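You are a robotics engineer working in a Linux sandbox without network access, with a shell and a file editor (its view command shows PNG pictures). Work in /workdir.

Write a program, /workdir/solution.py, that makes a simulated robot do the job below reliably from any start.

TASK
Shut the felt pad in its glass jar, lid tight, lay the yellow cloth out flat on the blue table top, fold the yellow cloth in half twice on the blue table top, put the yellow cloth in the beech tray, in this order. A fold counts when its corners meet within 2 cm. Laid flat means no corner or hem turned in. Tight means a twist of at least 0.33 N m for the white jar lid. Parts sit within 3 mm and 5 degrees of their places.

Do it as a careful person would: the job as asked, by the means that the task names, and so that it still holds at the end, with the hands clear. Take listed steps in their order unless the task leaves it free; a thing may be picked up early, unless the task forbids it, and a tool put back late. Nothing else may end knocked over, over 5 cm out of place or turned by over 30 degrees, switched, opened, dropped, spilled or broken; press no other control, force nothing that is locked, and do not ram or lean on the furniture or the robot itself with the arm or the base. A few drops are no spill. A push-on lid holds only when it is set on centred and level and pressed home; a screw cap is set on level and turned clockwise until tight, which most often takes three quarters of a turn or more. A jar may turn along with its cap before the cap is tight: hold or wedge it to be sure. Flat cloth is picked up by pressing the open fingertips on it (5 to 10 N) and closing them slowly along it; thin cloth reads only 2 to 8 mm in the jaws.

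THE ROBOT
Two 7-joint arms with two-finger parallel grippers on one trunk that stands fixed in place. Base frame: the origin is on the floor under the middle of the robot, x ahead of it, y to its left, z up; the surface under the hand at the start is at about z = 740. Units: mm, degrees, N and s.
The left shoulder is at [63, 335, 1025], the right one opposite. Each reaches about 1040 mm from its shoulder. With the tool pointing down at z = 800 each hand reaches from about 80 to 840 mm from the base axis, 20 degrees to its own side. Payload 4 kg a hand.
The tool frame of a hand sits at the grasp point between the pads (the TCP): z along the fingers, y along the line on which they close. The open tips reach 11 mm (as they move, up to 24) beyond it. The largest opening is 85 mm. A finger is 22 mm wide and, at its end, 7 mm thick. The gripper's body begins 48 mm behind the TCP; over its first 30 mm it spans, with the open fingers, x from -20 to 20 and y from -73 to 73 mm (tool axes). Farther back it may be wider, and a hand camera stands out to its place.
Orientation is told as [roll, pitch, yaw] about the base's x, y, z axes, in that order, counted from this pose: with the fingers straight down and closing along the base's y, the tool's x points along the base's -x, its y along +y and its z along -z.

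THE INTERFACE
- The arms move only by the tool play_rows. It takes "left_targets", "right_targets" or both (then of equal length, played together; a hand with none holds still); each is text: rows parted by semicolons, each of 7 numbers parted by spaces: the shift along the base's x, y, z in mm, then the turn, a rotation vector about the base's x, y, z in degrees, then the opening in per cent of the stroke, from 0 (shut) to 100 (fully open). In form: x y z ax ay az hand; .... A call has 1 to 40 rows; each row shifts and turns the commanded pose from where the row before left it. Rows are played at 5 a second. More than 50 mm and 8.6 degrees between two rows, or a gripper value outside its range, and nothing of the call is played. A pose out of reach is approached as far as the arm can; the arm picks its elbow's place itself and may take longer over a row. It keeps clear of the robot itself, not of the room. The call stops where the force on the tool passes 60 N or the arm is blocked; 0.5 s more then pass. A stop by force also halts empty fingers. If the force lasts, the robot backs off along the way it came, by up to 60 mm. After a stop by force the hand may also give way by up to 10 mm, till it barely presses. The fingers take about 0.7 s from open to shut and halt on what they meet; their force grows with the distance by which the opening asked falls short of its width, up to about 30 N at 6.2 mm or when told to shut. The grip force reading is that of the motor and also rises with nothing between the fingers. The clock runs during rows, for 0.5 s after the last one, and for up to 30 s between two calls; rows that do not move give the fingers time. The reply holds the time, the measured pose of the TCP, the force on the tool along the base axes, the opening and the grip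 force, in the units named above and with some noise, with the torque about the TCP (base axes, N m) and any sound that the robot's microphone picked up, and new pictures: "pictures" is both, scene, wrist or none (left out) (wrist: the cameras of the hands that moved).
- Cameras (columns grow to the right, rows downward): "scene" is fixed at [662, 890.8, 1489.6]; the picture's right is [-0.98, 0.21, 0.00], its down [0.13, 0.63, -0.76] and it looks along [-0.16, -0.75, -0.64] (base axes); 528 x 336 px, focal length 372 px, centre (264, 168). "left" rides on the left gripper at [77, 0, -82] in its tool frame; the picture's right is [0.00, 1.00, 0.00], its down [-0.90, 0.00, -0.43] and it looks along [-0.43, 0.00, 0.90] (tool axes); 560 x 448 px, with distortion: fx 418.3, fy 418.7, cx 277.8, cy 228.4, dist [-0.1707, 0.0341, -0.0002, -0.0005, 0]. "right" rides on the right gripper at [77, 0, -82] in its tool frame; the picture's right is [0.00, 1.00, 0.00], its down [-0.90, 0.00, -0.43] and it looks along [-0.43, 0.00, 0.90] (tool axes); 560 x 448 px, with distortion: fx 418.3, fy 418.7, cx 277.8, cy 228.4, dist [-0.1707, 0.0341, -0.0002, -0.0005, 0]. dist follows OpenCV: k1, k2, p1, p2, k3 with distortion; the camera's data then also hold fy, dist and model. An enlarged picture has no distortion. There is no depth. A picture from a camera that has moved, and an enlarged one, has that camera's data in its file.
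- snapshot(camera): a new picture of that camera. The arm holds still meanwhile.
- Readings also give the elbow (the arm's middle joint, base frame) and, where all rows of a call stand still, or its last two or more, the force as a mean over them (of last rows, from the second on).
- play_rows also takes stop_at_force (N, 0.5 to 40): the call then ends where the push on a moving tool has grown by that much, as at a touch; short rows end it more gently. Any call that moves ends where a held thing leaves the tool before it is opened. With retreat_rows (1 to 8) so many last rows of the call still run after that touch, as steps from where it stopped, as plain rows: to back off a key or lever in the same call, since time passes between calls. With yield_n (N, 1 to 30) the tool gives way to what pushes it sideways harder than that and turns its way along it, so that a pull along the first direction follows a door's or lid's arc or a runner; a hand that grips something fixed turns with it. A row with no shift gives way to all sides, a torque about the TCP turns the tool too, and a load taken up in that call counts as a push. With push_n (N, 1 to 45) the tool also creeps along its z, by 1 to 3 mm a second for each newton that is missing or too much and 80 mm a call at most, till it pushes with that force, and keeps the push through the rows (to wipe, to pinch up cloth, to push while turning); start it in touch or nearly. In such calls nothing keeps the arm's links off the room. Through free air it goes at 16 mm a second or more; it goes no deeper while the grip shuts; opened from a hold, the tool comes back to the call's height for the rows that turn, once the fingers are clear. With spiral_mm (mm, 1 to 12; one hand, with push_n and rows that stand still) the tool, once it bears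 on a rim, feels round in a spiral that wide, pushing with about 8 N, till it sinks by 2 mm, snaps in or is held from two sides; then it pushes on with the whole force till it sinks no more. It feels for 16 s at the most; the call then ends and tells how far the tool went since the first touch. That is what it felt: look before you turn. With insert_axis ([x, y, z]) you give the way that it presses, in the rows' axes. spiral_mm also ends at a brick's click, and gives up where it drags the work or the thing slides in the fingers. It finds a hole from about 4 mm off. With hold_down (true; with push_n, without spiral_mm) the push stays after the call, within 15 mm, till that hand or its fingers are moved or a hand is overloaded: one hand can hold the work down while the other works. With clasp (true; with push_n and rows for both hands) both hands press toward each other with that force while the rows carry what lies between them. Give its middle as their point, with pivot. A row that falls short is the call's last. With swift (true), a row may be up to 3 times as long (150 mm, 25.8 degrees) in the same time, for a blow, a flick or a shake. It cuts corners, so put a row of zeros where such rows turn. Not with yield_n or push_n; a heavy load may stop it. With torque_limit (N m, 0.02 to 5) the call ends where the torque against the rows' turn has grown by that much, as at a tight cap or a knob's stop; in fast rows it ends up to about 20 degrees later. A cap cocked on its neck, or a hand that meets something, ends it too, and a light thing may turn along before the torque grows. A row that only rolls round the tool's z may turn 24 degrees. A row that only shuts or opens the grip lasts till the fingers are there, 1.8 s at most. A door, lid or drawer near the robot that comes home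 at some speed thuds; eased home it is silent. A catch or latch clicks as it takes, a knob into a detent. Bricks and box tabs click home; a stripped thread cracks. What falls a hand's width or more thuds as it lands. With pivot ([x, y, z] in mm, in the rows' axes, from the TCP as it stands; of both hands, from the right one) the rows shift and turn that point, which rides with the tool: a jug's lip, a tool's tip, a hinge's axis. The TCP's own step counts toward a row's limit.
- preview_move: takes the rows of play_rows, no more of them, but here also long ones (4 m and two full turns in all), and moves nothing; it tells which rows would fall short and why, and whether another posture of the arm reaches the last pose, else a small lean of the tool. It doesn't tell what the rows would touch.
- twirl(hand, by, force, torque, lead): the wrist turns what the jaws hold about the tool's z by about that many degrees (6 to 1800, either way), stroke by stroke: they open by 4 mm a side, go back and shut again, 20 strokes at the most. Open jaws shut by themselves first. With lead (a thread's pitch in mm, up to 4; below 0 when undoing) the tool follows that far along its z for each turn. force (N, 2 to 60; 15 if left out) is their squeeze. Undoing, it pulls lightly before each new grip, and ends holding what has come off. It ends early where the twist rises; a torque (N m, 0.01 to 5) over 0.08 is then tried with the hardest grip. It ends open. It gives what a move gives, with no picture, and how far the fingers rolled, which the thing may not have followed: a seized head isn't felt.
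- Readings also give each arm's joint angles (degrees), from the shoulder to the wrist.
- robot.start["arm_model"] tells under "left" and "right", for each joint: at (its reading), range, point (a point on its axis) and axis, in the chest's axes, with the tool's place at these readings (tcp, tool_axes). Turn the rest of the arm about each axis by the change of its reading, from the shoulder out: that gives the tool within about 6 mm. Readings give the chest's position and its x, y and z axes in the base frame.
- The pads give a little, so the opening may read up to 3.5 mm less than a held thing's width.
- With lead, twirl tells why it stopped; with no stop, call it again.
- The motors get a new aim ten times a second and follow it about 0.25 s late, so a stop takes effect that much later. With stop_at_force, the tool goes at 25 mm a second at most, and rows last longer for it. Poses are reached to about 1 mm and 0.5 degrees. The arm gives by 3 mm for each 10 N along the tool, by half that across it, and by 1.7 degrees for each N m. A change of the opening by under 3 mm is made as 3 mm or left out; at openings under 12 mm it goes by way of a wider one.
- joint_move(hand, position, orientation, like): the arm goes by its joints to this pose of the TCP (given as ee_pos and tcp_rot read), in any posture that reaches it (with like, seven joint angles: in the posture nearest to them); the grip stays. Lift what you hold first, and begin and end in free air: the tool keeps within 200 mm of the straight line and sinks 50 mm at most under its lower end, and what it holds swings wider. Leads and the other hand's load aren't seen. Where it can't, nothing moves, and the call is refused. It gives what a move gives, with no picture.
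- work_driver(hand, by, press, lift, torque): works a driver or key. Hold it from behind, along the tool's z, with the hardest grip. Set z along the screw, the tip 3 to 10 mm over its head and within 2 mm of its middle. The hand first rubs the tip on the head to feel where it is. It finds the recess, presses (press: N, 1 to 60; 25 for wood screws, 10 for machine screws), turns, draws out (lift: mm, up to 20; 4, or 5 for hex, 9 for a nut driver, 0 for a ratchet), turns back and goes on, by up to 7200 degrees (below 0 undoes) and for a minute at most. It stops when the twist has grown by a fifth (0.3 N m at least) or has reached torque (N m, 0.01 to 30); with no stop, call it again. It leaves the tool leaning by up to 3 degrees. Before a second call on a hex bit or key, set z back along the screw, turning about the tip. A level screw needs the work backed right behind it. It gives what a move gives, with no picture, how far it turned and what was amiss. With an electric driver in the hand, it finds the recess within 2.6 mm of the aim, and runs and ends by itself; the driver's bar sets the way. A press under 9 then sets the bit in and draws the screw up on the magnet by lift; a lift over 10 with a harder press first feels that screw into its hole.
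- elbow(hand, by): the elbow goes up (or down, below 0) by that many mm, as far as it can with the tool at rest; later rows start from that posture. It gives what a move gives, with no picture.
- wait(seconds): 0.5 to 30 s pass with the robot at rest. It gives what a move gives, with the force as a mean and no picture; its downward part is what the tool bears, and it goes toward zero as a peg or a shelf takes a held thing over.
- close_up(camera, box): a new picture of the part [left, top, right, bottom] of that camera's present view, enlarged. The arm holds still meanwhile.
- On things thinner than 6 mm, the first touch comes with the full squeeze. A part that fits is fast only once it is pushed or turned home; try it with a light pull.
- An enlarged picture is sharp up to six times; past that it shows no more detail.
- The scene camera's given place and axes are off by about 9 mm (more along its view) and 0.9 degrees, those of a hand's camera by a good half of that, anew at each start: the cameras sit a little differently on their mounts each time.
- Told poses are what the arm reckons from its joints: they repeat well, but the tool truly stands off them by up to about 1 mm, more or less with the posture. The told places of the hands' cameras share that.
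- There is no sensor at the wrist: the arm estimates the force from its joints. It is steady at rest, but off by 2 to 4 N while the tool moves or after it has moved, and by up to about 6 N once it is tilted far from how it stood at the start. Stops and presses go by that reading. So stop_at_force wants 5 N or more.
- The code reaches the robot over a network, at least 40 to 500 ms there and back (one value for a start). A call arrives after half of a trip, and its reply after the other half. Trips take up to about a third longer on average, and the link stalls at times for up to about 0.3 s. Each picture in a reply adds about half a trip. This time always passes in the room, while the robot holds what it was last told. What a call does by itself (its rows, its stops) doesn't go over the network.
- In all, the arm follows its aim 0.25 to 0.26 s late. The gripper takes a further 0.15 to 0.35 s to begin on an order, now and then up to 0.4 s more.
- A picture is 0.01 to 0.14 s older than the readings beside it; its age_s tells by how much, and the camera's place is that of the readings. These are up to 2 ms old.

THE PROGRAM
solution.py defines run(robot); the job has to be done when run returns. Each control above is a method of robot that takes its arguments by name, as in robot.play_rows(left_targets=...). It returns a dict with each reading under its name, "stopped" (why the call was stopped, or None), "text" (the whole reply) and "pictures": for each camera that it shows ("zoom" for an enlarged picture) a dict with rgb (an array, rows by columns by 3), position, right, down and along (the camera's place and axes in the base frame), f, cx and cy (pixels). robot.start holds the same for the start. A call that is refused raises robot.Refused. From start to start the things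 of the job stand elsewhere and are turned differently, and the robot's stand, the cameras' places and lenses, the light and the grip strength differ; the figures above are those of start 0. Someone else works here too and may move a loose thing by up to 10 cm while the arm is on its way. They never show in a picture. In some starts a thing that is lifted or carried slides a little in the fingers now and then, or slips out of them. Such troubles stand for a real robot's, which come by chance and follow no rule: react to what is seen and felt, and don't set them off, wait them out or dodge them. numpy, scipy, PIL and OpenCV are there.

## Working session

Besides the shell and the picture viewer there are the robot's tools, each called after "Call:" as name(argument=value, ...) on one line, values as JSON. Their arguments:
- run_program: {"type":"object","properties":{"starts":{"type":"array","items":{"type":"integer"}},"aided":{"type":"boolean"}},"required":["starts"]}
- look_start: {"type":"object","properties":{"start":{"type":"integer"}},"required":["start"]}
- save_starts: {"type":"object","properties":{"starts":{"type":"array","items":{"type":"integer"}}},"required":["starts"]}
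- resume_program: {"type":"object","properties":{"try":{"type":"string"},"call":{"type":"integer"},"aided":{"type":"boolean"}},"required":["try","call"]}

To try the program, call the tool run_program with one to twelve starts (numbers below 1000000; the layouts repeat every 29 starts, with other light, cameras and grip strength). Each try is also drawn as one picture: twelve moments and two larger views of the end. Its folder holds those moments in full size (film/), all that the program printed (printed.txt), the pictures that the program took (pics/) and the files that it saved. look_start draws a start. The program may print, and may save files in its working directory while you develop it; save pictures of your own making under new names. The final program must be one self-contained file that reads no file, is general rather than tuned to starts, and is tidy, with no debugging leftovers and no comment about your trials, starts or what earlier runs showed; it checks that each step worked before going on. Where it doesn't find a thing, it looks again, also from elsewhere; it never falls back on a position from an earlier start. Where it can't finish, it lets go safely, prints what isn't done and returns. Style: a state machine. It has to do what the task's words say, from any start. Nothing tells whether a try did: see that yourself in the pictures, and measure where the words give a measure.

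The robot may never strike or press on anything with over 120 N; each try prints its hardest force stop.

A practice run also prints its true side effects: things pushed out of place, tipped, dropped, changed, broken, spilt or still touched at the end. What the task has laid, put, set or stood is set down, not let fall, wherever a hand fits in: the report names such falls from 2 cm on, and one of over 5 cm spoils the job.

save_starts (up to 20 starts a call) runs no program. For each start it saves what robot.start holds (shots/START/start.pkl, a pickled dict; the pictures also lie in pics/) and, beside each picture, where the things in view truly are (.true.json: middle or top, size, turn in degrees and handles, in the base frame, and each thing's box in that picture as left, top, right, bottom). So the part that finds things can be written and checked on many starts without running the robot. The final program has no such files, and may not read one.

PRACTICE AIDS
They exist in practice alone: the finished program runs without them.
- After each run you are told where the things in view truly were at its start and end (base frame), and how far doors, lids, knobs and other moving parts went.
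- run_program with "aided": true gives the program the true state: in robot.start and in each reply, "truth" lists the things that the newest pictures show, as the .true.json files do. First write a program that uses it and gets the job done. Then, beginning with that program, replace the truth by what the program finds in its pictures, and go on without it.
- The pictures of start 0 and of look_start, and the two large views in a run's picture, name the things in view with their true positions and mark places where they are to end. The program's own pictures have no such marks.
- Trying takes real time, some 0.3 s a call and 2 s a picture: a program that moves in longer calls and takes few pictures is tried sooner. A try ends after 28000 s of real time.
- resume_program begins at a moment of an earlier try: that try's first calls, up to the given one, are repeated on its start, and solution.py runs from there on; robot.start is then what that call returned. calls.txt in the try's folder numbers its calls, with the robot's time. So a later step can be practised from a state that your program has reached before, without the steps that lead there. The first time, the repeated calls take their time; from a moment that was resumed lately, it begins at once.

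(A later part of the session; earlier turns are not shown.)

```bash
cd /workdir && cat src/d_plan.py
```

```text
# ---------------------------------------------------------------- planning a lay

PINCH = 50.0  # the opening with which the fingers are set on the cloth
GATHER = 18.0  # how far the hand follows the outer finger in, so that the inner one stands still
HEM = 66.0  # the cloth between its edge and the inner finger
SCOOP = 35.0  # how much of the folded cloth the fingers scoop up
TRAIL = 145.0  # how far behind the hand the point lies that drawn cloth turns about
ROLL, CREST, TUG = 12.0, 100.0, 100.0
LEANS = [(a, b) for a in range(-72, 73, 12) for b in range(-60, 61, 12) if np.hypot(a, b) < 74]


@dataclass
class Pinch(Pose):
    """Open fingertips on the cloth: the way that they gather it, how far the hand follows, the place where they
    end up holding it, that point of the tool, and the corner's `loose` and `roll`."""
    closing: np.ndarray = None
    gather: float = 0.0
    point: np.ndarray = None
    tip: np.ndarray = None
    loose: bool = False
    roll: float = 0.0

    def gathered(self, pose, gap):
        """Where the hand that stands at `pose` is to be when its fingers have closed to `gap`."""
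        tips = pose.p + pose.axes @ [self.tip[0], 0.0, tip_length(PINCH)] + at(self.closing * self.gather, 0.0)
        return Pose(tips, pose.heading, pose.lean + self.closing * self.roll).carrying([self.tip[0], 0.0, tip_length(gap)])


def pinch_offers(corner, outline, sense, fussy):
    """Ways to pinch the cloth at a corner, with the camera to one side (sense 1 or -1) of the closing line.
    The hand leans only across that line, so that both fingertips touch."""
    slides = sorted(itertools.product(range(0, 61, 6), range(0, 31, 6)), key=norm)
    gather = GATHER * (corner.outer > -PINCH / 2)
    offers = []
    for angle in corner.angle + np.array([0.0] if corner.exact else [0.0, 15.0, -15.0, 30.0, -30.0, 45.0, -45.0, 67.0, -67.0, 90.0]):
        c, s = ray(angle)
        closing = c * corner.inward + s * corner.along
        first = corner.point + corner.along * (corner.inset + abs(s) * PINCH / 2) + corner.inward * (corner.outer + abs(c) * PINCH / 2)
        spots = (first + a * corner.along + b * corner.inward for a, b in slides)
        spot = next((p for p in spots if corner.exact or min(outline.depth(p + k * closing * PINCH / 2) for k in (-1, 1)) > 2.0), None)
        if spot is None:
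            continue
        heading = bearing(closing) + 90.0 * sense
        for tilt in np.arange(-48.0, 49.0, 8.0):
            edge = -11.0 * np.sign(tilt)
            cost = 0.5 * abs(tilt) + fussy * abs(angle - corner.angle) + 0.5 * norm(spot - first)
            pinch = Pinch(at(spot, TOP + 1.0), heading, ray(heading) * tilt + closing * corner.roll / 2, cost, closing, gather,
                          spot + closing * gather, np.array([edge, 0.0, tip_length(0.0)]), corner.loose, corner.roll)
            offers.append(pinch.carrying([edge, 0.0, tip_length(PINCH)]))
    return offers


def pinches(table, corners, outline, fussy):
    """All the sets of pinches, by hand, with which one or two corners can be taken."""
    offers = [{sense: pinch_offers(corner, outline, sense, fussy) for sense in (1, -1)} for corner in corners]
    found = (table.choose({side: offer[sense] for side, offer, sense in zip(sides, offers, senses)}, PINCH)
             for sides in itertools.permutations(SIDES, len(corners))
             for senses in itertools.product((1, -1), repeat=len(corners)))
    return [holds for holds in found if holds]


def cost_of(poses):
    return sum(pose.cost for pose in poses.values())


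def unwinds(first, second):
    """Whether a wrist would have to go the long way round between two sets of poses."""
    return any(abs(spin(side, second[side]) - spin(side, pose)) > 150.0 for side, pose in first.items())


@dataclass
class Lane:
    """Where cloth is laid: the hands start above `start` and go along `way`; its trailing edge ends at `edge`."""
    start: np.ndarray
    edge: np.ndarray
    way: np.ndarray
    over_edge: bool
    cost: float


@dataclass
class Lay:
    """What is to be done with the cloth: it is `length` long, `head` of it in the fingers or ahead of them, and `width`
    wide, and is to lie on the `floor` within `area`; the hands may first pull it taut, `span` apart at the most."""
    area: Patch
    length: float
    width: float
    head: float = HEM
    span: float = 0.0
    fussy: float = 1.0
    glide: float = 34.0
    back: float = 0.0
    smooth: float = 0.0
    ahead: float = 0.0
    short: float = 20.0

    @property
    def tail(self):
        return self.length - self.head

    def lanes(self, table):
        area = self.area
        for angle in np.arange(0.0, 360.0, 22.5):
            way = turned(area.u, angle)
            over_edge = bool(way @ table.v > 0.99)
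            for drag in (0.0,) if over_edge else (90.0, 50.0, 20.0):
                length = self.length + drag
                slack = area.half - (np.abs(ray(angle)) * length + np.abs(ray(angle + 90.0)) * self.width) / 2
                if slack.min() < 0.0:
                    continue
                for u, v in itertools.product(*(np.linspace(-s, s, 1 + 2 * int(np.ceil(s / 70))) for s in slack)):
                    edge = area.point(u, v) - way * (length / 2 - drag)
                    back = table.local(edge)[1] + table.half[1] + 22.0 if over_edge else drag or 115.0
                    cost = (0.0 if over_edge else 50.0 - 0.3 * drag) + 8.0 * (np.abs([u, v]) >= slack).sum()
                    yield Lane(edge - way * back, edge, way, over_edge, cost + 0.01 * np.hypot(u, v))


@dataclass
class Carry:
    """Cloth in one or both hands. The line between them is to be turned by `turn`, and made `spread` times as long."""
    table: Table
    holds: dict
    turn: float
    spread: float = 1.0

    @property
    def middle(self):
        return np.mean([hold.point for hold in self.holds.values()], axis=0)

    @property
    def span(self):
        return 2.0 * norm(next(iter(self.holds.values())).point - self.middle)

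    def points(self, middle, short=0.0):
        """The places of the hands round a middle, with `short` degrees of the turn still to come."""
        return {side: middle + turned(hold.point - self.middle, self.turn - short) * self.spread
                for side, hold in self.holds.items()}

    def poses(self, points, z, short=0.0, opening=0.0):
        """Poses that hold the cloth at these points. With an opening, they are to let go there: the fingertips'
        lowest corner is at z, and either finger has that much room."""
        offers, touching = {}, opening > 0.0
        for side, hold in self.holds.items():
            heading = hold.heading + self.turn - short
            first = hold.lean @ ray(hold.heading)
            offers[side] = []
            for a, b in LEANS:
                cost = 0.5 * abs(a) + 0.2 * abs(a - first) + (1.5 if touching else 0.7) * abs(b)
                pose = Pose(at(points[side], z), heading, turned(np.array([a, b], float), heading), cost)
                rise = 11.0 * abs(pose.axes[2, 0]) + hold.tip[0] * pose.axes[2, 0] + 8.0 * abs(pose.axes[2, 1])
                offers[side].append(pose.carrying(hold.tip - pose.axes[2] * rise * touching))
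        return self.table.choose(offers, 2.0 * opening)

    def route(self, marks):
        """Poses for each of the marks, or None if one is out of reach or a wrist would have to unwind on the way."""
        found = []
        for mark in marks:
            poses = self.poses(*mark)
            if not poses or found and unwinds(found[-1], poses):
                return None
            found.append(poses)
        return found

    def lift(self, hub, lay):
        """Up from the top and round, till the cloth hangs free over the hub."""
        height = lay.tail + 70.0
        parts = np.linspace(0.0, 1.0, 2 + int(abs(self.turn) / 30.0 + 1.0))
        return self.route((self.points(self.middle + (hub - self.middle) * part, short),
                           TOP + 60.0 + (height - 60.0) * min(1.0, 1.6 * part), short)
                          for part, short in zip(parts, self.turn * (1.0 - parts)))

    def run(self, lane, lay):
        """From hanging free, down along the lane to the floor. The cloth's end brushes the floor first, or its edge."""
        if lane.over_edge:
            hang = min(200.0, lay.tail - 50.0)
            marks = [(lane.start, hang), (lane.start + lane.way * 0.85 * hang, lay.glide + 6.0)]
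        else:
            marks = [(lane.start, lay.tail + 12.0), (lane.start + lane.way * 60.0, lay.tail - 18.0)]
        marks = [(lane.start, lay.tail + 70.0), *marks, (lane.edge + lane.way * (lay.tail - lay.short), lay.glide)]
        landing = (self.points(lane.edge + lane.way * (lay.tail - lay.back)), TOP + 5.0, 0.0, PINCH)
        return self.route([(self.points(xy), TOP + z) for xy, z in marks] + [landing])


def strain(side, xy):
    """Roughly how many degrees the hand has to lean to get there."""
    return max(0.0, norm(xy - SHOULDER[side][:2]) - 660.0) / 5.0


@dataclass(eq=False)
class Plan:
    lay: Lay
    carry: Carry
    lane: Lane
    hub: np.ndarray
    cost: float
    lift: list = None
    run: list = None

    def __lt__(self, other):
        return self.cost < other.cost

    @property
    def wide(self):
        """The carry with the hands as far apart as they may come."""
        return replace(self.carry, spread=max(1.0, self.lay.span / max(self.carry.span, 1.0)))


def drafts(table, zone, outline, corners, lay):
    """Pairings of pinches and lanes, with a first guess of their cost.
    A held hem comes out flat only if it lands the same side up as it lay, which is what sets the turn."""
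    spots, lanes = zone.grid(30.0, -110.0).reshape(-1, 2), list(lay.lanes(table))
    for holds in pinches(table, corners, outline, lay.fussy):
        points = [hold.point for hold in holds.values()]
        body = corners[0].inward if len(points) == 1 else left_of(unit(points[1] - points[0]))
        bodies = [body * np.sign(body @ (outline.middle - points[0]))] if next(iter(holds.values())).gather else [body, -body]
        hub = min(spots, key=lambda xy: max(norm(xy - SHOULDER[side][:2]) for side in holds) + 0.3 * norm(xy - zone.centre))
        for lane, body in itertools.product(lanes, bodies):
            turn = wrap(bearing(-lane.way) - bearing(body))
            plan = Plan(lay, Carry(table, holds, turn), lane, hub, cost_of(holds) + lane.cost + abs(turn) / 9.0)
            strains = [strain(side, xy) for middle in (lane.start, lane.edge + lane.way * lay.tail)
                       for side, xy in plan.wide.points(middle).items()]
            if max(strains) < 75.0 and (len(points) == 1 or abs(turn) < 140.0):
                yield replace(plan, cost=plan.cost + 0.5 * sum(strains))


def repriced(plans, surcharge, patience):
    """The plans, which come cheapest first, in the order that they have with a surcharge; None rules a plan out.
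    The cheapest so far is given out at the latest when `patience` of them are waiting."""
    waiting = []
    for plan in plans:
        while waiting and (waiting[0].cost <= plan.cost or len(waiting) > patience):
            yield heapq.heappop(waiting)
        more = surcharge(plan)
        if more is not None:
            plan.cost += more
            heapq.heappush(waiting, plan)
    yield from sorted(waiting)


def plans_to_lay(table, zone, outline, corners, lay, after=lambda plan: 0.0):
    """Ways to take the cloth by the corners and lay it, the cheapest first. `after` tells what a plan costs later on."""
    lifts = {}

    def work_out(plan):
        wide, key = plan.wide, (id(plan.carry.holds), round(plan.carry.turn))
        if key not in lifts:
            lifts[key] = wide.poses(wide.points(plan.hub), TOP + lay.tail + 70.0) and plan.carry.lift(plan.hub, lay)
        plan.lift = lifts[key]
        plan.run = plan.lift and wide.run(plan.lane, lay)
        return 0.5 * cost_of(plan.run[-1]) if plan.run and not unwinds(plan.lift[-1], plan.run[0]) else None

    plans = repriced(sorted(drafts(table, zone, outline, corners, lay)), after, 1000)
    return repriced(itertools.islice(plans, 400), work_out, 14)


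def middle_line(corners, k, crease=None):
    """The two ends of the line that halves the k-th side of a rectangle and the opposite one, to be pinched astride.
    If the cloth has a crease toward some way, its layers are loose at the other end."""
    ends = [(corners[i] + corners[(i + 1) % 4]) / 2 for i in (k, (k + 2) % 4)]
    along = unit(ends[1] - ends[0])
    return [Corner(end, way, left_of(along), inset=11.0, outer=-PINCH / 2, exact=True, loose=crease is not None and way @ crease > 0.0)
            for end, way in zip(ends, (along, -along))]


def plans_to_fold(table, zone, tray, outline, k, crease):
    """Ways to halve the k-th side of the cloth, the cheapest first, with a look ahead to the next step: the pinch for
    the second fold, or if there is a crease already, the way into the tray."""
    corners, costs = outline.corners(), {}
    lengths = sides_of(corners)
    length, width = lengths[[k, k - 2]].mean() / 2, lengths[[k - 1, k - 3]].mean()

    def next_step(plan):
        lane = plan.lane
        key = tuple(np.round(np.concatenate([lane.edge / 30.0, lane.way * 10.0])))
        if key not in costs and crease is None:
            strip = Patch(lane.edge + lane.way * length / 2, left_of(lane.way), np.array([width, length]) / 2).corners
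            costs[key] = min(map(cost_of, pinches(table, middle_line(strip, 0), Outline(strip), 3.0)), default=500.0)
        elif key not in costs:
            hitch = lane.edge + lane.way * (length - SCOOP + TUG)
            found = tows(table, tray, hitch, lane.way, length) if zone.margin(hitch + lane.way * (SCOOP + 25.0)) > 0.0 else ()
            costs[key] = min((tow.cost for tow in found), default=500.0) + 150.0 * lane.over_edge
        return costs[key]

    lay = Lay(zone, length, width, head=PINCH / 2)
    return plans_to_lay(table, zone, outline, middle_line(corners, k, crease), lay, next_step)


@dataclass
class Tow:
    """The places of a hand that draws the folded cloth along, its heights, and by how much the cloth has turned at each."""
    places: np.ndarray
    heights: np.ndarray
    turns: np.ndarray
    cost: float = 0.0


def tugs(hitch, crease, _):
    """A short pull straight on."""
    yield Tow(hitch + np.outer([0.5 * TUG, TUG - 10.0, TUG], crease), TOP + np.array([24.0, 24.0, 7.0]), np.zeros(3))


def tow_to(goal, way, hitch, crease, lead, ahead):
    """The places of a hand that draws the cloth, never pushing it, to arrive along `way`, and the cloth's heading at each.
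    It goes `lead` steps straight on, and then aims at the line of arrival, so many mm `ahead`."""
    places, headings = [hitch], [bearing(crease)]
    while (goal - places[-1]) @ way > 1.0 and len(places) < 24:
        aim = goal - way * max(0.0, (goal - places[-1]) @ way - ahead)
        off = np.clip(wrap(bearing(aim - places[-1]) - headings[-1]), -85.0, 85.0) * (len(places) > lead)
        step = ray(headings[-1] + off) * min(40.0, norm(goal - places[-1]))
        places.append(places[-1] + step)
        headings.append(headings[-1] + wrap(bearing(step + ray(headings[-1]) * TRAIL) - headings[-1]))
    return np.array(places[1:]), np.array(headings[1:])


def tows(top, tray, hitch, crease, length):
    """The ways into the tray, for cloth that is held at `hitch` and trails `length` back from its crease."""
    for way in (tray.u, tray.v, -tray.u, -tray.v):
        rim, goal = tray.centre - way * TRAY_HALF.mean(), tray.centre + way * (length / 2 - SCOOP + 5.0)
        if (rim - hitch) @ way < 20.0 or way @ top.u < 0.6:
            continue
        for lead, ahead in itertools.product(range(5), (50.0, 100.0, 200.0)):
            places, headings = tow_to(goal, way, hitch, crease, lead, ahead)
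            over = int(np.argmax((places - rim) @ way > 0.0))
            skew, aside = abs(wrap(headings[over] - bearing(way))), abs((places[over] - rim) @ left_of(way))
            turns = headings - bearing(crease)
            if norm(places[-1] - goal) < 1.0 and skew < 35.0 and aside < 25.0 and top.margin(places) > 40.0:
                rising = np.interp([tray.margin(xy) for xy in places], [-120.0, -45.0], [24.0, CREST])
                heights = TOP + np.minimum(rising, np.interp(np.linalg.norm(places - goal, axis=1), [0.0, 150.0], [40.0, CREST]))
                heights[-1] = TRAY_FLOOR + 7.0
                yield Tow(places, heights, turns, 0.4 * np.abs(np.diff(turns, prepend=0.0)).sum() + skew + aside + 0.5 * len(places))


def routes_to_tow(table, outline, crease, tows_from):
    """Pinches at the middle of the last crease, with routes along the tows and the way that the cloth then points; the
    cheapest first. The cloth never hangs free, for then its inner layer would slide out."""
    corners, found = outline.corners(), []
    k = min(range(4), key=lambda k: side_corners(corners, k)[0].inward @ crease)
    ends, length = side_corners(corners, k), sides_of(corners)[[k - 1, k - 3]].mean()
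    middle = replace(ends[0], point=(ends[0].point + ends[1].point) / 2, inset=0.0, outer=SCOOP - PINCH, exact=True, roll=ROLL)
    for holds in pinches(table, [middle], outline, 1.0):
        (side, hold), = holds.items()
        for tow in sorted(tows_from(hold.point, -hold.closing, length), key=lambda tow: tow.cost)[:4]:
            carry = Carry(table, holds, tow.turns[-1])
            marks = [({side: xy}, z, carry.turn - turn) for xy, z, turn in zip(tow.places, tow.heights, tow.turns)]
            route = carry.route([({side: hold.point}, max(TOP + 20.0, tow.heights[0] - 30.0), carry.turn), *marks[:-1], (*marks[-1], 34.0)])
            if route:
                found.append((hold.cost + tow.cost + np.mean([cost_of(poses) for poses in route]), holds, route, turned(-hold.closing, carry.turn)))
    return [item[1:] for item in sorted(found, key=lambda item: item[0])]
```

```bash
cd /workdir && cat src/c_shape.py src/e_cell.py
```

```text
def find_tray(view, table):
    """The tray by its rim, or None if it does not show whole."""
    xy = table.grid(2.0, 30.0)
    wood = ndimage.binary_fill_holes(view.sample(view.wooden, xy, TRAY_RIM) > 0.5)
    found = blobs(cv2.morphologyEx(wood.astype(np.uint8), cv2.MORPH_OPEN,
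                                   cv2.getStructuringElement(cv2.MORPH_ELLIPSE, (31, 31))))
    tray = Patch.around(xy[found[0][:, 1], found[0][:, 0]]) if found else None
    return replace(tray, half=TRAY_HALF) if tray and np.abs(tray.half - TRAY_HALF).max() < 15.0 else None


@dataclass
class Corner:
    """A place on the cloth's outline to take it by: the way along the line to be held, the way into the cloth,
    and the best angle between the latter and the line on which the fingers close. The fingers stand `inset` along
    that line, the outer one `outer` into the cloth. An `exact` pinch can't be turned or shifted to fit."""
    point: np.ndarray
    along: np.ndarray
    inward: np.ndarray
    angle: float = 0.0
    inset: float = 9.0
    outer: float = 7.0
    exact: bool = False
    loose: bool = False
    roll: float = 0.0


@dataclass
class Outline:
    """The cloth's outline, anticlockwise at steps of 2 mm, and whether all of it showed."""
    points: np.ndarray
    whole: bool = True

    @staticmethod
    def through(points, whole=True):
        points = np.vstack([points, points[:1]])
        lengths = np.concatenate([[0.0], np.cumsum(np.linalg.norm(np.diff(points, axis=0), axis=1))])
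        marks = np.arange(0.0, lengths[-1], 2.0)
        return Outline(np.column_stack([np.interp(marks, lengths, points[:, k]) for k in (0, 1)]), whole)

    @staticmethod
    def find(view, table, level=TOP + 2.0):
        xy = table.grid(1.0, 60.0)
        yellow = ndimage.binary_closing(view.yellow, iterations=2)
        yellow &= ndimage.binary_dilation(ndimage.binary_erosion(yellow, iterations=2), iterations=5)
        found = blobs(view.sample(yellow, xy, level) > 0.5, least=2500)
        if not found:
            return None
        rows, columns = found[0][::-1, 1], found[0][::-1, 0]
        hidden = view.sample(ndimage.binary_dilation(view.hidden, iterations=3), xy[rows, columns][None], level)[0] > 0
        on_top = (np.abs(table.local(xy[rows, columns])) < table.half - 8.0).all(1)
        points = ndimage.gaussian_filter1d(xy[rows, columns], 1.2, axis=0, mode="wrap")
        return Outline.through(points, not (hidden & on_top).any())

    @property
    def share(self):
        """The part of the cloth's full area that the outline encloses."""
        return cv2.contourArea(self.points.astype(np.float32)) / CLOTH.prod()

    @property
    def middle(self):
        moments = cv2.moments(self.points.astype(np.float32))
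        return np.array([moments["m10"], moments["m01"]]) / moments["m00"]

    def depth(self, xy):
        """How far inside of the outline a place lies."""
        return cv2.pointPolygonTest(self.points.astype(np.float32), (float(xy[0]), float(xy[1])), True)

    def stretch(self, index, sense, start, end):
        """The points from start to end mm on from the index, forward (sense 1) or back (sense -1)."""
        return self.points[(index + sense * np.arange(int(start / 2), int(end / 2) + 1)) % len(self.points)]

    def way(self, index, sense, start=6.0, end=36.0):
        """The way that the outline takes from the index."""
        run = self.stretch(index, sense, start, end)
        return unit(run[len(run) // 2:].mean(0) - run[:len(run) // 2].mean(0))

    def angle(self, index):
        """The inner angle of the outline at the index."""
        return (bearing(self.way(index, -1)) - bearing(self.way(index, 1))) % 360.0

    def tips(self):
        """The indices of the outline's outer corners."""
        before, after = self.points - np.roll(self.points, 7, 0), np.roll(self.points, -7, 0) - self.points
        turns = wrap(np.degrees(np.arctan2(after[:, 1], after[:, 0]) - np.arctan2(before[:, 1], before[:, 0])))
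        return np.flatnonzero((turns > 26.0) & (turns == ndimage.maximum_filter1d(turns, 17, mode="wrap")))

    def straight(self, index, sense):
        """For how many mm the outline runs on from the index without a bend."""
        run = self.stretch(index, sense, 0.0, 410.0) - self.points[index]
        bows = np.abs(run @ left_of(units(run).T)) * (np.arange(len(run))[:, None] <= np.arange(len(run)))
        bent = bows.max(0) > 4.0 + 0.035 * np.linalg.norm(run, axis=1)
        return 2.0 * (np.argmax(bent) - 1 if bent.any() else len(run) - 1)

    def corner(self, first, second):
        """The corner that points out between two ways at right angles, by the stretches of outline next to it."""
        index = int((self.points @ (first + second)).argmax())
        near = self.stretch(index, 1, -40.0, 40.0)
        return first * np.percentile(near @ first, 88) + second * np.percentile(near @ second, 88)

    def corners(self):
        """The four corners of a roughly square-cornered outline, anticlockwise, starting with a long side."""
        box = Patch.around(self.points)
        return np.array([self.corner(box.u * i, box.v * j) for i, j in ((-1, -1), (1, -1), (1, 1), (-1, 1))])


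def sides_of(corners):
    return np.linalg.norm(np.roll(corners, -1, 0) - corners, axis=1)


def side_corners(corners, k):
    """The two corners of the side from the k-th corner of a rectangle to the next."""
    along = unit(corners[(k + 1) % 4] - corners[k])
    return [Corner(corners[k], along, left_of(along)), Corner(corners[(k + 1) % 4], -along, left_of(along))]


# ---------------------------------------------------------------- looking about

def view_offers(side, target, distance, spin_by=0.0, aim=(17.0, 0.0), slant=0.0):
    """Poses from which the hand's camera sees the target, as nearly `slant` from straight above as may be."""
    way = azimuth(side, target)
    for angle in np.arange(-16.0, 57.0, 8.0):
        down, out = ray(angle)
        lean = ray(way) * angle + turned(np.array(aim), way + spin_by)
        if norm(lean) < 66.0:
            yield Pose(target - distance * at(ray(way) * out, -down), way + spin_by, lean, abs(angle - slant)).carrying(CAMERA)


class Cell:
    """The arms and cameras, and what is known of the top and the things on it."""

    def __init__(self, robot):
        self.arms = Arms(robot)
        self.mounts = {camera: np.zeros(6) for camera in SIDES + ("scene",)}
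        self.casts = {camera: np.zeros(2) for camera in self.mounts}
        self.top = self.tray = self.outline = None
        self.blue, self.places = [], {}

    def table(self, without=(), cloth=False):
        """The top with the things that the hands have to keep off."""
        things = [[*xy, TOP + disc.height, disc.radius] for disc, xy in self.places.items() if disc not in without]
        if self.tray:
            rim = Outline.through(replace(self.tray, half=self.tray.half - 4.0).corners).points[::8]
            things += [[*xy, TRAY_RIM, 7.0] for xy in rim]
        if cloth and self.outline:
            spots = np.vstack([self.outline.points[::7], Patch.around(self.outline.points).grid(25.0).reshape(-1, 2)])
            depths = [self.outline.depth(xy) for xy in spots]
            things += [[*xy, TOP + min(25.0 + 1.2 * depth, 85.0), min(depth, 17.0) + 1.0]
                       for xy, depth in zip(spots, depths) if depth > -1.0]
        return replace(self.top, things=np.reshape(things, (-1, 4)))

    def nearer(self, xy):
        return min(SIDES, key=lambda side: norm(xy - SHOULDER[side][:2]))

    def view(self, camera):
        """The camera's picture from the newest reply, or else a new one."""
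        picture = (self.arms.reply.get("pictures") or {}).get(camera)
        if picture is None:
            picture = self.arms.call("snapshot", camera=camera)["pictures"][camera]
        cast = View(picture, cast=self.casts[camera]).colour_cast()
        if cast is not None:
            self.casts[camera] = cast
        return View(picture, self.mounts[camera], self.casts[camera])

    def away(self, side):
        return norm(self.arms.pose(side).p - self.top.rest(side).p) > 20.0

    def retire(self, sides=SIDES):
        """Takes these hands to rest: together, or else one by one, if need be by the joints."""
        arms = self.arms
        ways = {side: self.top.way(side, arms.pose(side), self.top.rest(side)) for side in sides if self.away(side)}
        if ways and arms.can_play(ways):
            return arms.go(ways, tolerance=15.0)
        for side in sorted(ways, key=lambda side: not arms.can_play({side: ways[side]})):
            if arms.can_play({side: ways[side]}):
                arms.go({side: ways[side]}, tolerance=15.0)
            else:
                arms.swing(side, self.top.rest(side))

    def travel(self, goals, gap=STROKE, pictures="none"):
        """Takes empty hands to their goals, and any other to rest. Tells whether there was a way."""
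        for _ in range(2):
            ways = {side: self.top.way(side, self.arms.pose(side), goals.get(side) or self.top.rest(side), gap) + [Step(rows=2)]
                    for side in SIDES if side in goals or self.away(side)}
            if self.arms.can_play(ways):
                self.arms.go(ways, pictures=pictures)
                return True
            self.retire()
        return False

    def look(self, side, target, distance, **how):
        """The view of a hand's camera on the target from this far or a little more; None if the hand can't get there."""
        for further in (0.0, 70.0, 140.0, 210.0):
            pose = self.table().first(side, view_offers(side, target, distance + further, **how))
            if pose and pose.p[2] > TOP + 120.0 and self.travel({side: pose}, pictures="wrist"):
                return self.view(side)
        return None

    def find_top(self):
        """A first idea of the blue top, from the fixed camera; the arms may hide parts of it, each time others."""
        view = self.view("scene")
        self.blue += [view.ground(blob, TOP) for blob in blobs(ndimage.binary_opening(view.blue), least=600)[:2]]
        if not self.blue:
            raise Trouble("the blue top does not show")
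        fits = (Table.around(np.vstack(parts)) for count in (1, 2, 3) for parts in itertools.combinations(self.blue, count))
        self.top = min(fits, key=lambda top: norm(top.half - TOP_HALF))

    def survey(self, shift=0.0):
        """Looks over the whole top, and measures it and the tray. Returns the views."""
        views = []
        for part in (0.5, 0.0, -0.55):
            xy = self.top.point(part * self.top.half[0] + shift, 0.0)
            views.append(self.look(self.nearer(xy), at(xy, TOP), 620.0, slant=8.0 + abs(shift) / 8.0))
        views = list(filter(None, views))
        if len(views) < 2:
            raise Trouble("the top can't be looked over")
        edges = [view.ground(blob, TOP) for view in views for blob in blobs(ndimage.binary_opening(view.blue, iterations=2), 1500)]
        self.top = Table.around(np.vstack([edge for edge in edges if self.top.margin(edge.mean(0)) > 0.0]))
        self.tray = next(filter(None, (find_tray(view, self.top) for view in views)), self.tray)
        outlines = list(filter(None, (Outline.find(view, self.top) for view in views)))
        self.outline = max(outlines, key=lambda outline: (outline.whole, outline.share), default=None)
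        return views

    def search(self, discs):
        """Looks for these things all over the top, from other places each time, till all have shown."""
        for shift in (0.0, -110.0, 110.0):
            views = self.survey(shift)
            found = {disc: max((find_disc(view, disc, self.top, tray=self.tray) for view in views), key=lambda hit: hit[1])
                     for disc in discs}
            self.places = {disc: xy for disc, (xy, score) in found.items() if score > SHOWN[disc]}
            if len(self.places) == len(discs) and self.tray:
                return True
        return False

    def spot(self, disc, view):
        """Looks for the thing near its last place; notes and returns how far it has gone, or raises Trouble."""
        xy, score = find_disc(view, disc, self.top, self.places[disc]) if view else (None, 0.0)
        if score < SHOWN[disc]:
            raise Trouble(f"the {disc.name} does not show where it was")
        gone, self.places[disc] = norm(xy - self.places[disc]), xy
        return gone

    def calibrate(self, side, known):
        """Finds how the hand's camera truly sits, from views of the jar's rim; `known`: the jar's place is known well."""
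        sights = []
        for distance, spin_by, aim in ((520.0, 0.0, (12.0, 20.0)), (520.0, 0.0, (12.0, -20.0)), (230.0, -60.0, (8.0, -12.0)),
                                       (230.0, 0.0, (34.0, 0.0)), (230.0, 60.0, (8.0, 12.0))):
            view = self.look(side, at(self.places[JAR], JAR.level), distance, spin_by=spin_by, aim=aim)
            if view is None:
                continue
            guesses = [View(view.picture, np.array([0.0, 0.0, forward, 0.0, 0.0, 0.0]), view.cast) for forward in range(-24, 25, 8)]
            (xy, score), view = max(((find_disc(guess, JAR, self.top, self.places[JAR], 40.0), guess) for guess in guesses),
                                    key=lambda hit: hit[0][1])
            if score > SHOWN[JAR]:
                rim = at(xy, JAR.level)
                sights.append((view.picture, view.pixels(rim), 0.5 + norm(rim - view.position) / 700.0))

        def misfit(x):
            misses = [(View(picture, x[:6]).ground(pixel, JAR.level)[0] - self.places[JAR] - x[6:]) / spread
                      for picture, pixel, spread in sights]
            return np.concatenate(misses + [x[:3] / [3.5, 3.5, 7.0], x[3:6] / 0.4, x[6:] / (1.0 if known else 30.0)])

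        fit = least_squares(misfit, np.zeros(8))
        if len(sights) < 3 or np.abs(fit.fun[:-8]).max() > 3.5:
            raise Trouble(f"the views of the jar from the {side} hand do not agree")
        self.mounts[side], self.places[JAR] = fit.x[:6], self.places[JAR] + fit.x[6:]

    def look_at_cloth(self, near, level):
        """The cloth's whole outline, seen from above; it is looked for round `near` first."""
        side, best = self.nearer(near), None
        for hand, distance, spin_by in ((side, 620.0, 0.0), (side, 680.0, 0.0), (side, 680.0, 40.0), (OTHER[side], 680.0, 0.0)):
            view = self.look(hand, at(near, TOP), distance, spin_by=spin_by, aim=(20.0, 0.0), slant=8.0)
            outline = view and Outline.find(view, self.top, level)
            if outline:
                best, near = outline, Patch.around(outline.points).centre
                if outline.whole:
                    break
        if best is None:
            self.survey()
            best = self.outline
        if best is None:
            raise Trouble("the cloth does not show")
        self.outline = best
        return best

    def look_at_tray(self):
        view = self.look(self.nearer(self.tray.centre), at(self.tray.centre, TOP), 560.0, slant=8.0)
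        tray = view and find_tray(view, self.top)
        if tray:
            self.tray = tray
        else:
            self.survey()

    def let_go(self):
        """Sets down whatever the hands may hold, opens them and takes them up."""
        arms = self.arms
        shut = [side for side in SIDES if arms.asked[side] < arms.gap(side) - 1.0]
        if shut and self.top:
            inward = max(60.0 - self.top.half[1] - self.top.local(arms.pose(side).p)[1] for side in shut)
            if inward > 45.0:
                arms.play({side: [Step(arms.pose(side).shifted(at(self.top.v * (inward + 60.0), 0.0)), speed=100.0)] for side in shut})
            for side in shut:
                pose = arms.pose(side)
                arms.play({side: [Step(pose.raised(min(0.0, TOP + 27.0 - pose.p[2])), speed=100.0)]}, stop_at_force=7.0)
        arms.play({side: [Step(gap=min(STROKE, max(arms.gap(side) + 22.0, PINCH)), rows=5, ramp=True)] for side in SIDES})
        low = [side for side in SIDES if arms.pose(side).p[2] < TRAVEL]
        if low:
            arms.play({side: [Step(arms.pose(side).shifted(-45.0 * arms.pose(side).axes[:, 2] + 10.0 * UP), speed=100.0),
                              Step(arms.pose(side).shifted(-45.0 * arms.pose(side).axes[:, 2] + 110.0 * UP))] for side in low})
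```

Call:
run_program(starts=[71,72,73,74,75,76,77,78,80,82,60,67], aided=true)

```text
start 71: the program ran to its end; ended at 910 s after 386 calls; force stops 0; side effects: none; picture: runs/045_start71/film.png
truly, at the start (base frame, mm): glass jar middle [635.0, 163.0, 770.0], turned 128.0 degrees; felt pad middle [466.0, 315.0, 752.0], turned 66.0 degrees; white jar lid middle [666.0, 364.0, 747.0], turned -101.0 degrees; yellow cloth middle [668.0, -53.0, 764.0], its own corners [[652.0, -51.0, 741.0], [589.0, -158.0, 741.0], [769.0, -97.0, 741.0], [744.0, 54.0, 741.0]], 22% lying open; blue table top top [650.0, -90.0, 740.0], turned 90.0 degrees; cloth tray top [691.0, -307.0, 746.0], turned -100.0 degrees; beech tray middle [691.0, -307.0, 757.0], turned -100.0 degrees
truly, at the end (base frame, mm): glass jar middle [454.0, 377.0, 770.0], turned 49.0 degrees; white jar lid middle [454.0, 377.0, 796.0], turned -108.0 degrees; yellow cloth middle [656.0, 41.0, 742.0], its own corners [[476.0, -132.0, 741.0], [821.0, -155.0, 741.0], [838.0, 218.0, 747.0], [492.0, 235.0, 741.0]], 97% lying open; blue table top top [650.0, -90.0, 740.0], turned 90.0 degrees; cloth tray top [691.0, -307.0, 746.0], turned -100.0 degrees; red wedge middle [519.0, 685.0, 752.0], turned -90.0 degrees
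flatten: the fingers caught no cloth

start 72: the program ran to its end; ended at 938 s after 379 calls; force stops 0; side effects: none; picture: runs/045_start72/film.png
truly, at the start (base frame, mm): glass jar middle [724.0, 261.0, 770.0], turned 117.0 degrees; felt pad middle [502.0, 148.0, 752.0], turned -169.0 degrees; white jar lid middle [620.0, 305.0, 747.0], turned 122.0 degrees; yellow cloth middle [693.0, 32.0, 761.0], its own corners [[663.0, 40.0, 741.0], [612.0, -66.0, 741.0], [771.0, 5.0, 741.0], [724.0, 128.0, 741.0]], 26% lying open; blue table top top [700.0, 10.0, 740.0], turned 90.0 degrees; cloth tray top [737.0, -285.0, 746.0], turned -83.0 degrees
truly, at the end (base frame, mm): glass jar middle [510.0, 472.0, 770.0], turned 34.0 degrees; white jar lid middle [510.0, 472.0, 796.0], turned 102.0 degrees; yellow cloth middle [666.0, 163.0, 750.0], its own corners [[688.0, 37.0, 741.0], [597.0, 293.0, 760.0], [683.0, 123.0, 747.0], [586.0, 41.0, 741.0]], 33% lying open; blue table top top [700.0, 10.0, 740.0], turned 90.0 degrees; cloth tray top [737.0, -285.0, 746.0], turned -83.0 degrees; short maple divider middle [415.0, 692.0, 769.0], turned -90.0 degrees

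start 73: the program ran to its end; ended at 180 s after 70 calls; force stops 0; side effects: none; picture: runs/045_start73/film.png
truly, at the start (base frame, mm): glass jar middle [159.0, 629.0, 770.0], turned 78.0 degrees; felt pad middle [351.0, 616.0, 752.0], turned -75.0 degrees; white jar lid middle [333.0, 722.0, 747.0], turned -162.0 degrees; yellow cloth middle [565.0, 472.0, 767.0], its own corners [[554.0, 461.0, 741.0], [570.0, 348.0, 741.0], [662.0, 471.0, 741.0], [575.0, 584.0, 743.0]], 19% lying open; cloth tray top [827.0, 309.0, 746.0], turned -56.0 degrees
truly, at the end (base frame, mm): glass jar middle [208.0, 603.0, 770.0], turned 67.0 degrees; felt pad middle [351.0, 616.0, 752.0], turned -75.0 degrees; white jar lid middle [333.0, 722.0, 747.0], turned -162.0 degrees; yellow cloth middle [565.0, 472.0, 767.0], its own corners [[554.0, 461.0, 741.0], [570.0, 348.0, 741.0], [662.0, 471.0, 741.0], [575.0, 584.0, 743.0]], 19% lying open; blue table top top [594.0, 467.0, 740.0], turned 135.0 degrees; cloth tray top [827.0, 309.0, 746.0], turned -56.0 degrees
calibrate: the views of the jar from the right hand do not agree
calibrate: the views of the jar from the right hand do not agree
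calibrate: the views of the jar from the right hand do not agree
Not done: the pad is not in the jar; the lid is not tight; the cloth has not lain flat; the cloth is not folded twice; the cloth is not in the tray

start 74: the program ran to its end; ended at 945 s after 402 calls; force stops 0; side effects: none; picture: runs/045_start74/film.png
truly, at the start (base frame, mm): glass jar middle [309.0, 563.0, 770.0], turned 163.0 degrees; felt pad middle [183.0, 637.0, 752.0], turned 20.0 degrees; white jar lid middle [256.0, 692.0, 747.0], turned -5.0 degrees; yellow cloth middle [614.0, 486.0, 763.0], its own corners [[593.0, 488.0, 741.0], [616.0, 358.0, 741.0], [712.0, 531.0, 741.0], [643.0, 615.0, 768.0]], 23% lying open; cloth tray top [759.0, 275.0, 746.0], turned -55.0 degrees; short maple divider middle [-90.0, 747.0, 769.0], turned -45.0 degrees; red wedge middle [-47.0, 922.0, 752.0], turned -45.0 degrees; short maple divider middle [-111.0, 769.0, 769.0], turned -45.0 degrees; short maple divider middle [-132.0, 790.0, 769.0], turned -45.0 degrees; short maple divider middle [-153.0, 811.0, 769.0], turned -45.0 degrees
truly, at the end (base frame, mm): glass jar middle [131.0, 655.0, 770.0], turned 95.0 degrees; white jar lid middle [131.0, 655.0, 796.0], turned -1.0 degrees; yellow cloth middle [494.0, 507.0, 743.0], its own corners [[685.0, 567.0, 741.0], [489.0, 296.0, 741.0], [249.0, 507.0, 741.0], [493.0, 749.0, 754.0]], 84% lying open; blue table top top [594.0, 467.0, 740.0], turned 135.0 degrees; cloth tray top [759.0, 275.0, 746.0], turned -55.0 degrees; beech tray middle [759.0, 275.0, 757.0], turned -55.0 degrees

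start 75: the program ran to its end; ended at 912 s after 372 calls; force stops 0; side effects: none; picture: runs/045_start75/film.png
truly, at the start (base frame, mm): glass jar middle [546.0, 285.0, 770.0], turned 61.0 degrees; felt pad middle [584.0, 205.0, 752.0], turned -140.0 degrees; white jar lid middle [523.0, 412.0, 747.0], turned 25.0 degrees; yellow cloth middle [585.0, 68.0, 762.0], its own corners [[578.0, 81.0, 741.0], [504.0, 5.0, 741.0], [662.0, 23.0, 741.0], [656.0, 194.0, 741.0]], 22% lying open; blue table top top [650.0, 10.0, 740.0], turned 90.0 degrees; cloth tray top [622.0, -207.0, 746.0], turned -78.0 degrees; beech tray middle [622.0, -207.0, 757.0], turned -78.0 degrees
truly, at the end (base frame, mm): glass jar middle [450.0, 486.0, 770.0], turned -14.0 degrees; white jar lid middle [450.0, 486.0, 796.0], turned -5.0 degrees; yellow cloth middle [656.0, 199.0, 744.0], its own corners [[486.0, 378.0, 741.0], [487.0, 33.0, 752.0], [808.0, 26.0, 743.0], [768.0, 361.0, 748.0]], 82% lying open; blue table top top [650.0, 10.0, 740.0], turned 90.0 degrees; cloth tray top [622.0, -207.0, 746.0], turned -78.0 degrees; beech tray middle [622.0, -207.0, 757.0], turned -78.0 degrees
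flatten: stopped in row 8 (left hand): the arm was blocked; the commanded pose is now the measured one

start 76: the program ran to its end; ended at 935 s after 412 calls; force stops 0; side effects: none; picture: runs/045_start76/film.png
truly, at the start (base frame, mm): glass jar middle [626.0, 198.0, 770.0], turned 30.0 degrees; felt pad middle [692.0, 379.0, 752.0], turned -119.0 degrees; white jar lid middle [562.0, 338.0, 747.0], turned 50.0 degrees; yellow cloth middle [664.0, -5.0, 765.0], its own corners [[647.0, 24.0, 741.0], [545.0, -84.0, 741.0], [741.0, -75.0, 741.0], [822.0, 84.0, 741.0]], 28% lying open; blue table top top [700.0, -40.0, 740.0], turned 90.0 degrees; cloth tray top [672.0, -291.0, 746.0], turned -56.0 degrees; beech tray middle [672.0, -291.0, 757.0], turned -56.0 degrees
truly, at the end (base frame, mm): glass jar middle [511.0, 418.0, 770.0], turned -44.0 degrees; yellow cloth middle [703.0, 117.0, 743.0], its own corners [[867.0, 305.0, 741.0], [525.0, 274.0, 741.0], [624.0, -50.0, 741.0], [871.0, -64.0, 749.0]], 88% lying open; blue table top top [700.0, -40.0, 740.0], turned 90.0 degrees; cloth tray top [672.0, -291.0, 746.0], turned -56.0 degrees; beech tray middle [672.0, -291.0, 757.0], turned -56.0 degrees; short maple divider middle [415.0, 642.0, 769.0], turned -90.0 degrees; short maple divider middle [415.0, 672.0, 769.0], turned -90.0 degrees; short maple divider middle [415.0, 702.0, 769.0], turned -90.0 degrees; short maple divider middle [415.0, 732.0, 769.0], turned -90.0 degrees

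start 77: the program ran to its end; ended at 937 s after 452 calls; force stops 0; side effects: none; picture: runs/045_start77/film.png
truly, at the start (base frame, mm): glass jar middle [512.0, 301.0, 770.0], turned -129.0 degrees; felt pad middle [362.0, 278.0, 752.0], turned -149.0 degrees; white jar lid middle [372.0, 354.0, 747.0], turned -73.0 degrees; yellow cloth middle [468.0, 33.0, 762.0], its own corners [[456.0, 57.0, 741.0], [386.0, -50.0, 741.0], [558.0, -9.0, 742.0], [563.0, 110.0, 741.0]], 21% lying open; blue table top top [500.0, -40.0, 740.0], turned 90.0 degrees; cloth tray top [480.0, -266.0, 746.0], turned -74.0 degrees; beech tray middle [480.0, -266.0, 757.0], turned -74.0 degrees
truly, at the end (base frame, mm): glass jar middle [673.0, 424.0, 770.0], turned -101.0 degrees; white jar lid middle [673.0, 424.0, 796.0], turned 36.0 degrees; yellow cloth middle [506.0, 136.0, 744.0], its own corners [[333.0, -43.0, 741.0], [580.0, -44.0, 741.0], [638.0, 314.0, 741.0], [357.0, 334.0, 741.0]], 83% lying open; blue table top top [500.0, -40.0, 740.0], turned 90.0 degrees; cloth tray top [480.0, -266.0, 746.0], turned -74.0 degrees; beech tray middle [480.0, -266.0, 757.0], turned -74.0 degrees

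start 78: the program ran to its end; ended at 911 s after 393 calls; force stops 0; side effects: none; picture: runs/045_start78/film.png
truly, at the start (base frame, mm): glass jar middle [584.0, 212.0, 770.0], turned 70.0 degrees; felt pad middle [395.0, 94.0, 752.0], turned -66.0 degrees; white jar lid middle [436.0, 321.0, 747.0], turned 2.0 degrees; yellow cloth middle [572.0, 6.0, 762.0], its own corners [[545.0, 24.0, 741.0], [480.0, -81.0, 741.0], [653.0, -26.0, 742.0], [663.0, 129.0, 767.0]], 22% lying open; blue table top top [500.0, -40.0, 740.0], turned 90.0 degrees; cloth tray top [566.0, -329.0, 746.0], turned -93.0 degrees; beech tray middle [566.0, -329.0, 757.0], turned -93.0 degrees
truly, at the end (base frame, mm): glass jar middle [667.0, 425.0, 770.0], turned 47.0 degrees; white jar lid middle [667.0, 425.0, 796.0], turned 47.0 degrees; yellow cloth middle [511.0, 90.0, 742.0], its own corners [[669.0, 251.0, 741.0], [355.0, 272.0, 759.0], [336.0, -89.0, 741.0], [677.0, -102.0, 749.0]], 95% lying open; blue table top top [500.0, -40.0, 740.0], turned 90.0 degrees; cloth tray top [566.0, -330.0, 746.0], turned -93.0 degrees; beech tray middle [566.0, -330.0, 757.0], turned -93.0 degrees
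tighten: joint_move was refused: it found no way there; nothing moved
flatten: the fingers caught no cloth

start 80: the program ran to its end; ended at 914 s after 358 calls; force stops 0; side effects: none; picture: runs/045_start80/film.png
truly, at the start (base frame, mm): glass jar middle [807.0, -257.0, 770.0], turned 23.0 degrees; felt pad middle [638.0, -223.0, 752.0], turned 146.0 degrees; white jar lid middle [573.0, -348.0, 747.0], turned -24.0 degrees; yellow cloth middle [555.0, -550.0, 768.0], its own corners [[562.0, -530.0, 741.0], [435.0, -508.0, 741.0], [547.0, -660.0, 775.0], [704.0, -529.0, 763.0]], 21% lying open; blue table top top [573.0, -559.0, 740.0], turned 45.0 degrees; cloth tray top [400.0, -677.0, 746.0], turned -122.0 degrees; beech tray middle [400.0, -677.0, 757.0], turned -122.0 degrees
truly, at the end (base frame, mm): glass jar middle [768.0, -97.0, 770.0], turned -61.0 degrees; white jar lid middle [768.0, -97.0, 796.0], turned -11.0 degrees; yellow cloth middle [618.0, -425.0, 742.0], its own corners [[613.0, -172.0, 741.0], [386.0, -416.0, 741.0], [665.0, -640.0, 742.0], [868.0, -442.0, 746.0]], 92% lying open; blue table top top [573.0, -559.0, 740.0], turned 45.0 degrees; cloth tray top [400.0, -677.0, 746.0], turned -122.0 degrees; beech tray middle [400.0, -677.0, 757.0], turned -122.0 degrees

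start 82: the program ran to its end; ended at 908 s after 390 calls; force stops 0; side effects: none; picture: runs/045_start82/film.png
truly, at the start (base frame, mm): glass jar middle [384.0, 474.0, 770.0], turned -122.0 degrees; felt pad middle [416.0, 554.0, 752.0], turned -98.0 degrees; white jar lid middle [304.0, 693.0, 747.0], turned 102.0 degrees; yellow cloth middle [653.0, 476.0, 762.0], its own corners [[621.0, 467.0, 741.0], [610.0, 339.0, 741.0], [703.0, 477.0, 742.0], [698.0, 608.0, 741.0]], 27% lying open; cloth tray top [775.0, 290.0, 746.0], turned -56.0 degrees; red wedge middle [-11.0, 887.0, 752.0], turned -45.0 degrees; short maple divider middle [-54.0, 712.0, 769.0], turned -45.0 degrees; short maple divider middle [-76.0, 733.0, 769.0], turned -45.0 degrees; short maple divider middle [-97.0, 754.0, 769.0], turned -45.0 degrees; short maple divider middle [-118.0, 776.0, 769.0], turned -45.0 degrees; slotted holder middle [-118.0, 776.0, 750.0], turned -45.0 degrees; short maple divider middle [-139.0, 797.0, 769.0], turned -45.0 degrees; red wedge middle [-93.0, 968.0, 752.0], turned -45.0 degrees; short maple divider middle [-161.0, 818.0, 769.0], turned -45.0 degrees
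truly, at the end (base frame, mm): glass jar middle [163.0, 620.0, 770.0], turned -172.0 degrees; white jar lid middle [163.0, 620.0, 796.0], turned 109.0 degrees; yellow cloth middle [541.0, 522.0, 743.0], its own corners [[294.0, 543.0, 747.0], [479.0, 299.0, 744.0], [760.0, 513.0, 741.0], [585.0, 774.0, 741.0]], 87% lying open; blue table top top [629.0, 431.0, 740.0], turned 135.0 degrees; cloth tray top [775.0, 290.0, 746.0], turned -56.0 degrees; beech tray middle [775.0, 290.0, 757.0], turned -56.0 degrees

start 60: the program ran to its end; ended at 933 s after 472 calls; force stops 0; side effects: none; picture: runs/045_start60/film.png
truly, at the start (base frame, mm): glass jar middle [612.0, 187.0, 770.0], turned -160.0 degrees; felt pad middle [550.0, 278.0, 752.0], turned -2.0 degrees; white jar lid middle [770.0, 248.0, 747.0], turned 6.0 degrees; yellow cloth middle [717.0, 25.0, 761.0], its own corners [[686.0, 22.0, 741.0], [735.0, -98.0, 766.0], [781.0, -11.0, 741.0], [741.0, 164.0, 741.0]], 25% lying open; blue table top top [700.0, -90.0, 740.0], turned 90.0 degrees; cloth tray top [753.0, -402.0, 746.0], turned -69.0 degrees
truly, at the end (base frame, mm): glass jar middle [499.0, 367.0, 770.0], turned 115.0 degrees; white jar lid middle [499.0, 367.0, 796.0], turned 4.0 degrees; yellow cloth middle [687.0, 44.0, 742.0], its own corners [[541.0, 222.0, 741.0], [517.0, -116.0, 741.0], [869.0, -132.0, 748.0], [839.0, 208.0, 741.0]], 95% lying open; blue table top top [700.0, -90.0, 740.0], turned 90.0 degrees; cloth tray top [753.0, -402.0, 746.0], turned -69.0 degrees; beech tray middle [753.0, -402.0, 757.0], turned -69.0 degrees

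start 67: the program ran to its end; ended at 926 s after 375 calls; force stops 0; side effects: none; picture: runs/045_start67/film.png
truly, at the start (base frame, mm): glass jar middle [516.0, 445.0, 770.0], turned 24.0 degrees; felt pad middle [665.0, 145.0, 752.0], turned 83.0 degrees; white jar lid middle [362.0, 306.0, 747.0], turned 32.0 degrees; yellow cloth middle [572.0, 25.0, 762.0], its own corners [[542.0, 28.0, 741.0], [528.0, -99.0, 741.0], [668.0, 9.0, 741.0], [634.0, 173.0, 741.0]], 27% lying open; cloth tray top [582.0, -290.0, 746.0], turned -109.0 degrees; beech tray middle [582.0, -290.0, 757.0], turned -109.0 degrees
truly, at the end (base frame, mm): glass jar middle [357.0, 471.0, 770.0], turned -63.0 degrees; white jar lid middle [357.0, 471.0, 796.0], turned 55.0 degrees; yellow cloth middle [525.0, 102.0, 744.0], its own corners [[386.0, -62.0, 741.0], [417.0, 262.0, 751.0], [659.0, 288.0, 741.0], [682.0, -50.0, 741.0]], 76% lying open; blue table top top [550.0, 10.0, 740.0], turned 90.0 degrees; cloth tray top [582.0, -290.0, 746.0], turned -109.0 degrees; beech tray middle [582.0, -290.0, 757.0], turned -109.0 degrees
```

```bash
cd /workdir && python tools/sum.py 045 2>&1 | cut -c1-260
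```

```text
045 60 <search 16> <pad 66> <lid 88> <tighte 156> <park 220> <flatte 239> 0.26 [184S t16 w90] >280 0.78 [328S t-45 w-90] >340 0.92 SW1 0.92 [306S t3 w90] >318 0.96 SW2 0.99 [333S t4 w-90] >334 0.96 [307S t-0 w90] >312 0.96 SW1 0.98 [330S t-1 w-90] >331 0.96 SW
045 67 <search 16> <pad 73> <free_t 73> 0.26(est None true max 292) [0 t-33 w90] <search 121> <pad 133> <lid 161> <tighte 226> <park 291> <flatte 311> 0.24 [201S t-53 w90] >328 0.41 [130 t-26 w-180] 0.59 [343S t-4 w-90] >359 0.90 SW1 0.98 [322S t90 w90] >332 0
045 71 <search 17> <pad 71> <lid 101> <tighte 155> <park 223> <flatte 244> 0.21 [187S t37 w90] >315 0.65 [319S t49 w-90] LOST >374 0.30 [324S t94 w90] >352 0.33 [244 t-41 w-90] 0.66 [0 t-9 w-180] 0.45 [319S t-17 w90] >373 0.53 [291S t50 w-90] >351 0.72 [278S t
045 72 <search 17> <pad 76> <lid 104> <tighte 170> <park 239> <flatte 261> 0.26 [101S t-14 w90] >152 0.66 [333S t77 w-90] >367 0.85 [330S t-10 w90] >341 0.95 SW1 0.95 [353S t0 w-90] >363 0.96 [332S t2 w90] >351 0.89 [295 t-2 w-180] 0.92 SW1 0.97 [354S t-5 w-90
045 73 <search 14> !calibrate: the views of the jar from the right hand do not a! <search 88> !calibrate: the views of the jar from the right hand do not a! <search 125> !calibrate: the views of the jar from the right hand do not a! <search 163> !Not done: the
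045 74 <search 13> <pad 64> <lid 89> <tighte 136> <park 201> <flatte 220> 0.23 [188S t-31 w-180] >366 0.59 [285S t46 w0] >289 0.81 [301S t-0 w0] >315 0.84 [308S t5 w-180] >319 0.87 [312S t-1 w0] >318 0.92 SW2 0.93 [301 t-5 w0] 0.88 [301S t9 w-180] >302 0.87 [3
045 75 <search 17> <pad 77> <lid 108> <tighte 159> <park 228> <flatte 249> 0.22 [153S t12 w90] >221 0.57 [173 t-9 w-180] 0.66 [330S t1 w-90] >341 0.88 [325S t-6 w90] >331 0.84 [330S t4 w-90] >334 0.81 [311S t-3 w90] >312 0.89 [327S t4 w-90] >334 0.80 [313S t6 
045 76 <search 16> <pad 69> <lid 101> <tighte 150> <park 214> <flatte 233> 0.28 [199S t64 w-90] >331 0.43 [284S t-29 w90] >302 0.88 [295 t2 w-90] 0.88 [291S t-1 w90] >308 0.99 [325S t4 w-90] >330 0.90 SW1 0.90 [333S t2 w-180] >353 0.86 [348S t87 w90] >350 0.95
045 77 <search 16> <pad 65> <lid 92> <tighte 139> <park 201> <flatte 220> 0.21x [137S t69 w90] >189 0.63 [324S t6 w-90] >357 0.92 SW1 0.94 [352S t-0 w90] >359 0.78 [355S t4 w-90] >357 0.89 [351S t0 w90] >355 0.85 [348S t-4 w-90] >352 0.82 [345S t1 w90] >352 0.
045 78 <search 16> <pad 70> <lid 103> <tighte 169> !tighten: joint_move was refused: it found no way there; noth! <search 176> <tighte 186> <park 250> <flatte 270> 0.23 [171S t-46 w-180] >315 0.53 [307S t41 w90] >343 1.00F [FOLD 353 t3 w90] <second 423> 0.51(e
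045 80 <search 16> <pad 93> <lid 121> <tighte 174> <park 243> <flatte 266> 0.21 [168S t-34 w-180] >366 0.42 [284S t34 w0] >337 0.81x [347S t-0 w0] >373 0.73x [341S t-1 w0] >361 0.59x [309S t-15 w-180] >320 0.99 SW1 1.02F [0 t-93 w-180] 0.39 [296S t90 w0] >305 
045 82 <search 13> <pad 76> <lid 101> <tighte 166> <park 228> <flatte 248> 0.26 [178S t-14 w-180] >255 0.49 [313S t9 w0] >346 0.98 SW1 1.00F [FOLD 353 t89 w90] <second 422> 0.50(est 4 true 9,23) [FOLD 151 t16 w22] <tug 477> 0.29(est 32 true max 80) [STOW left 
```

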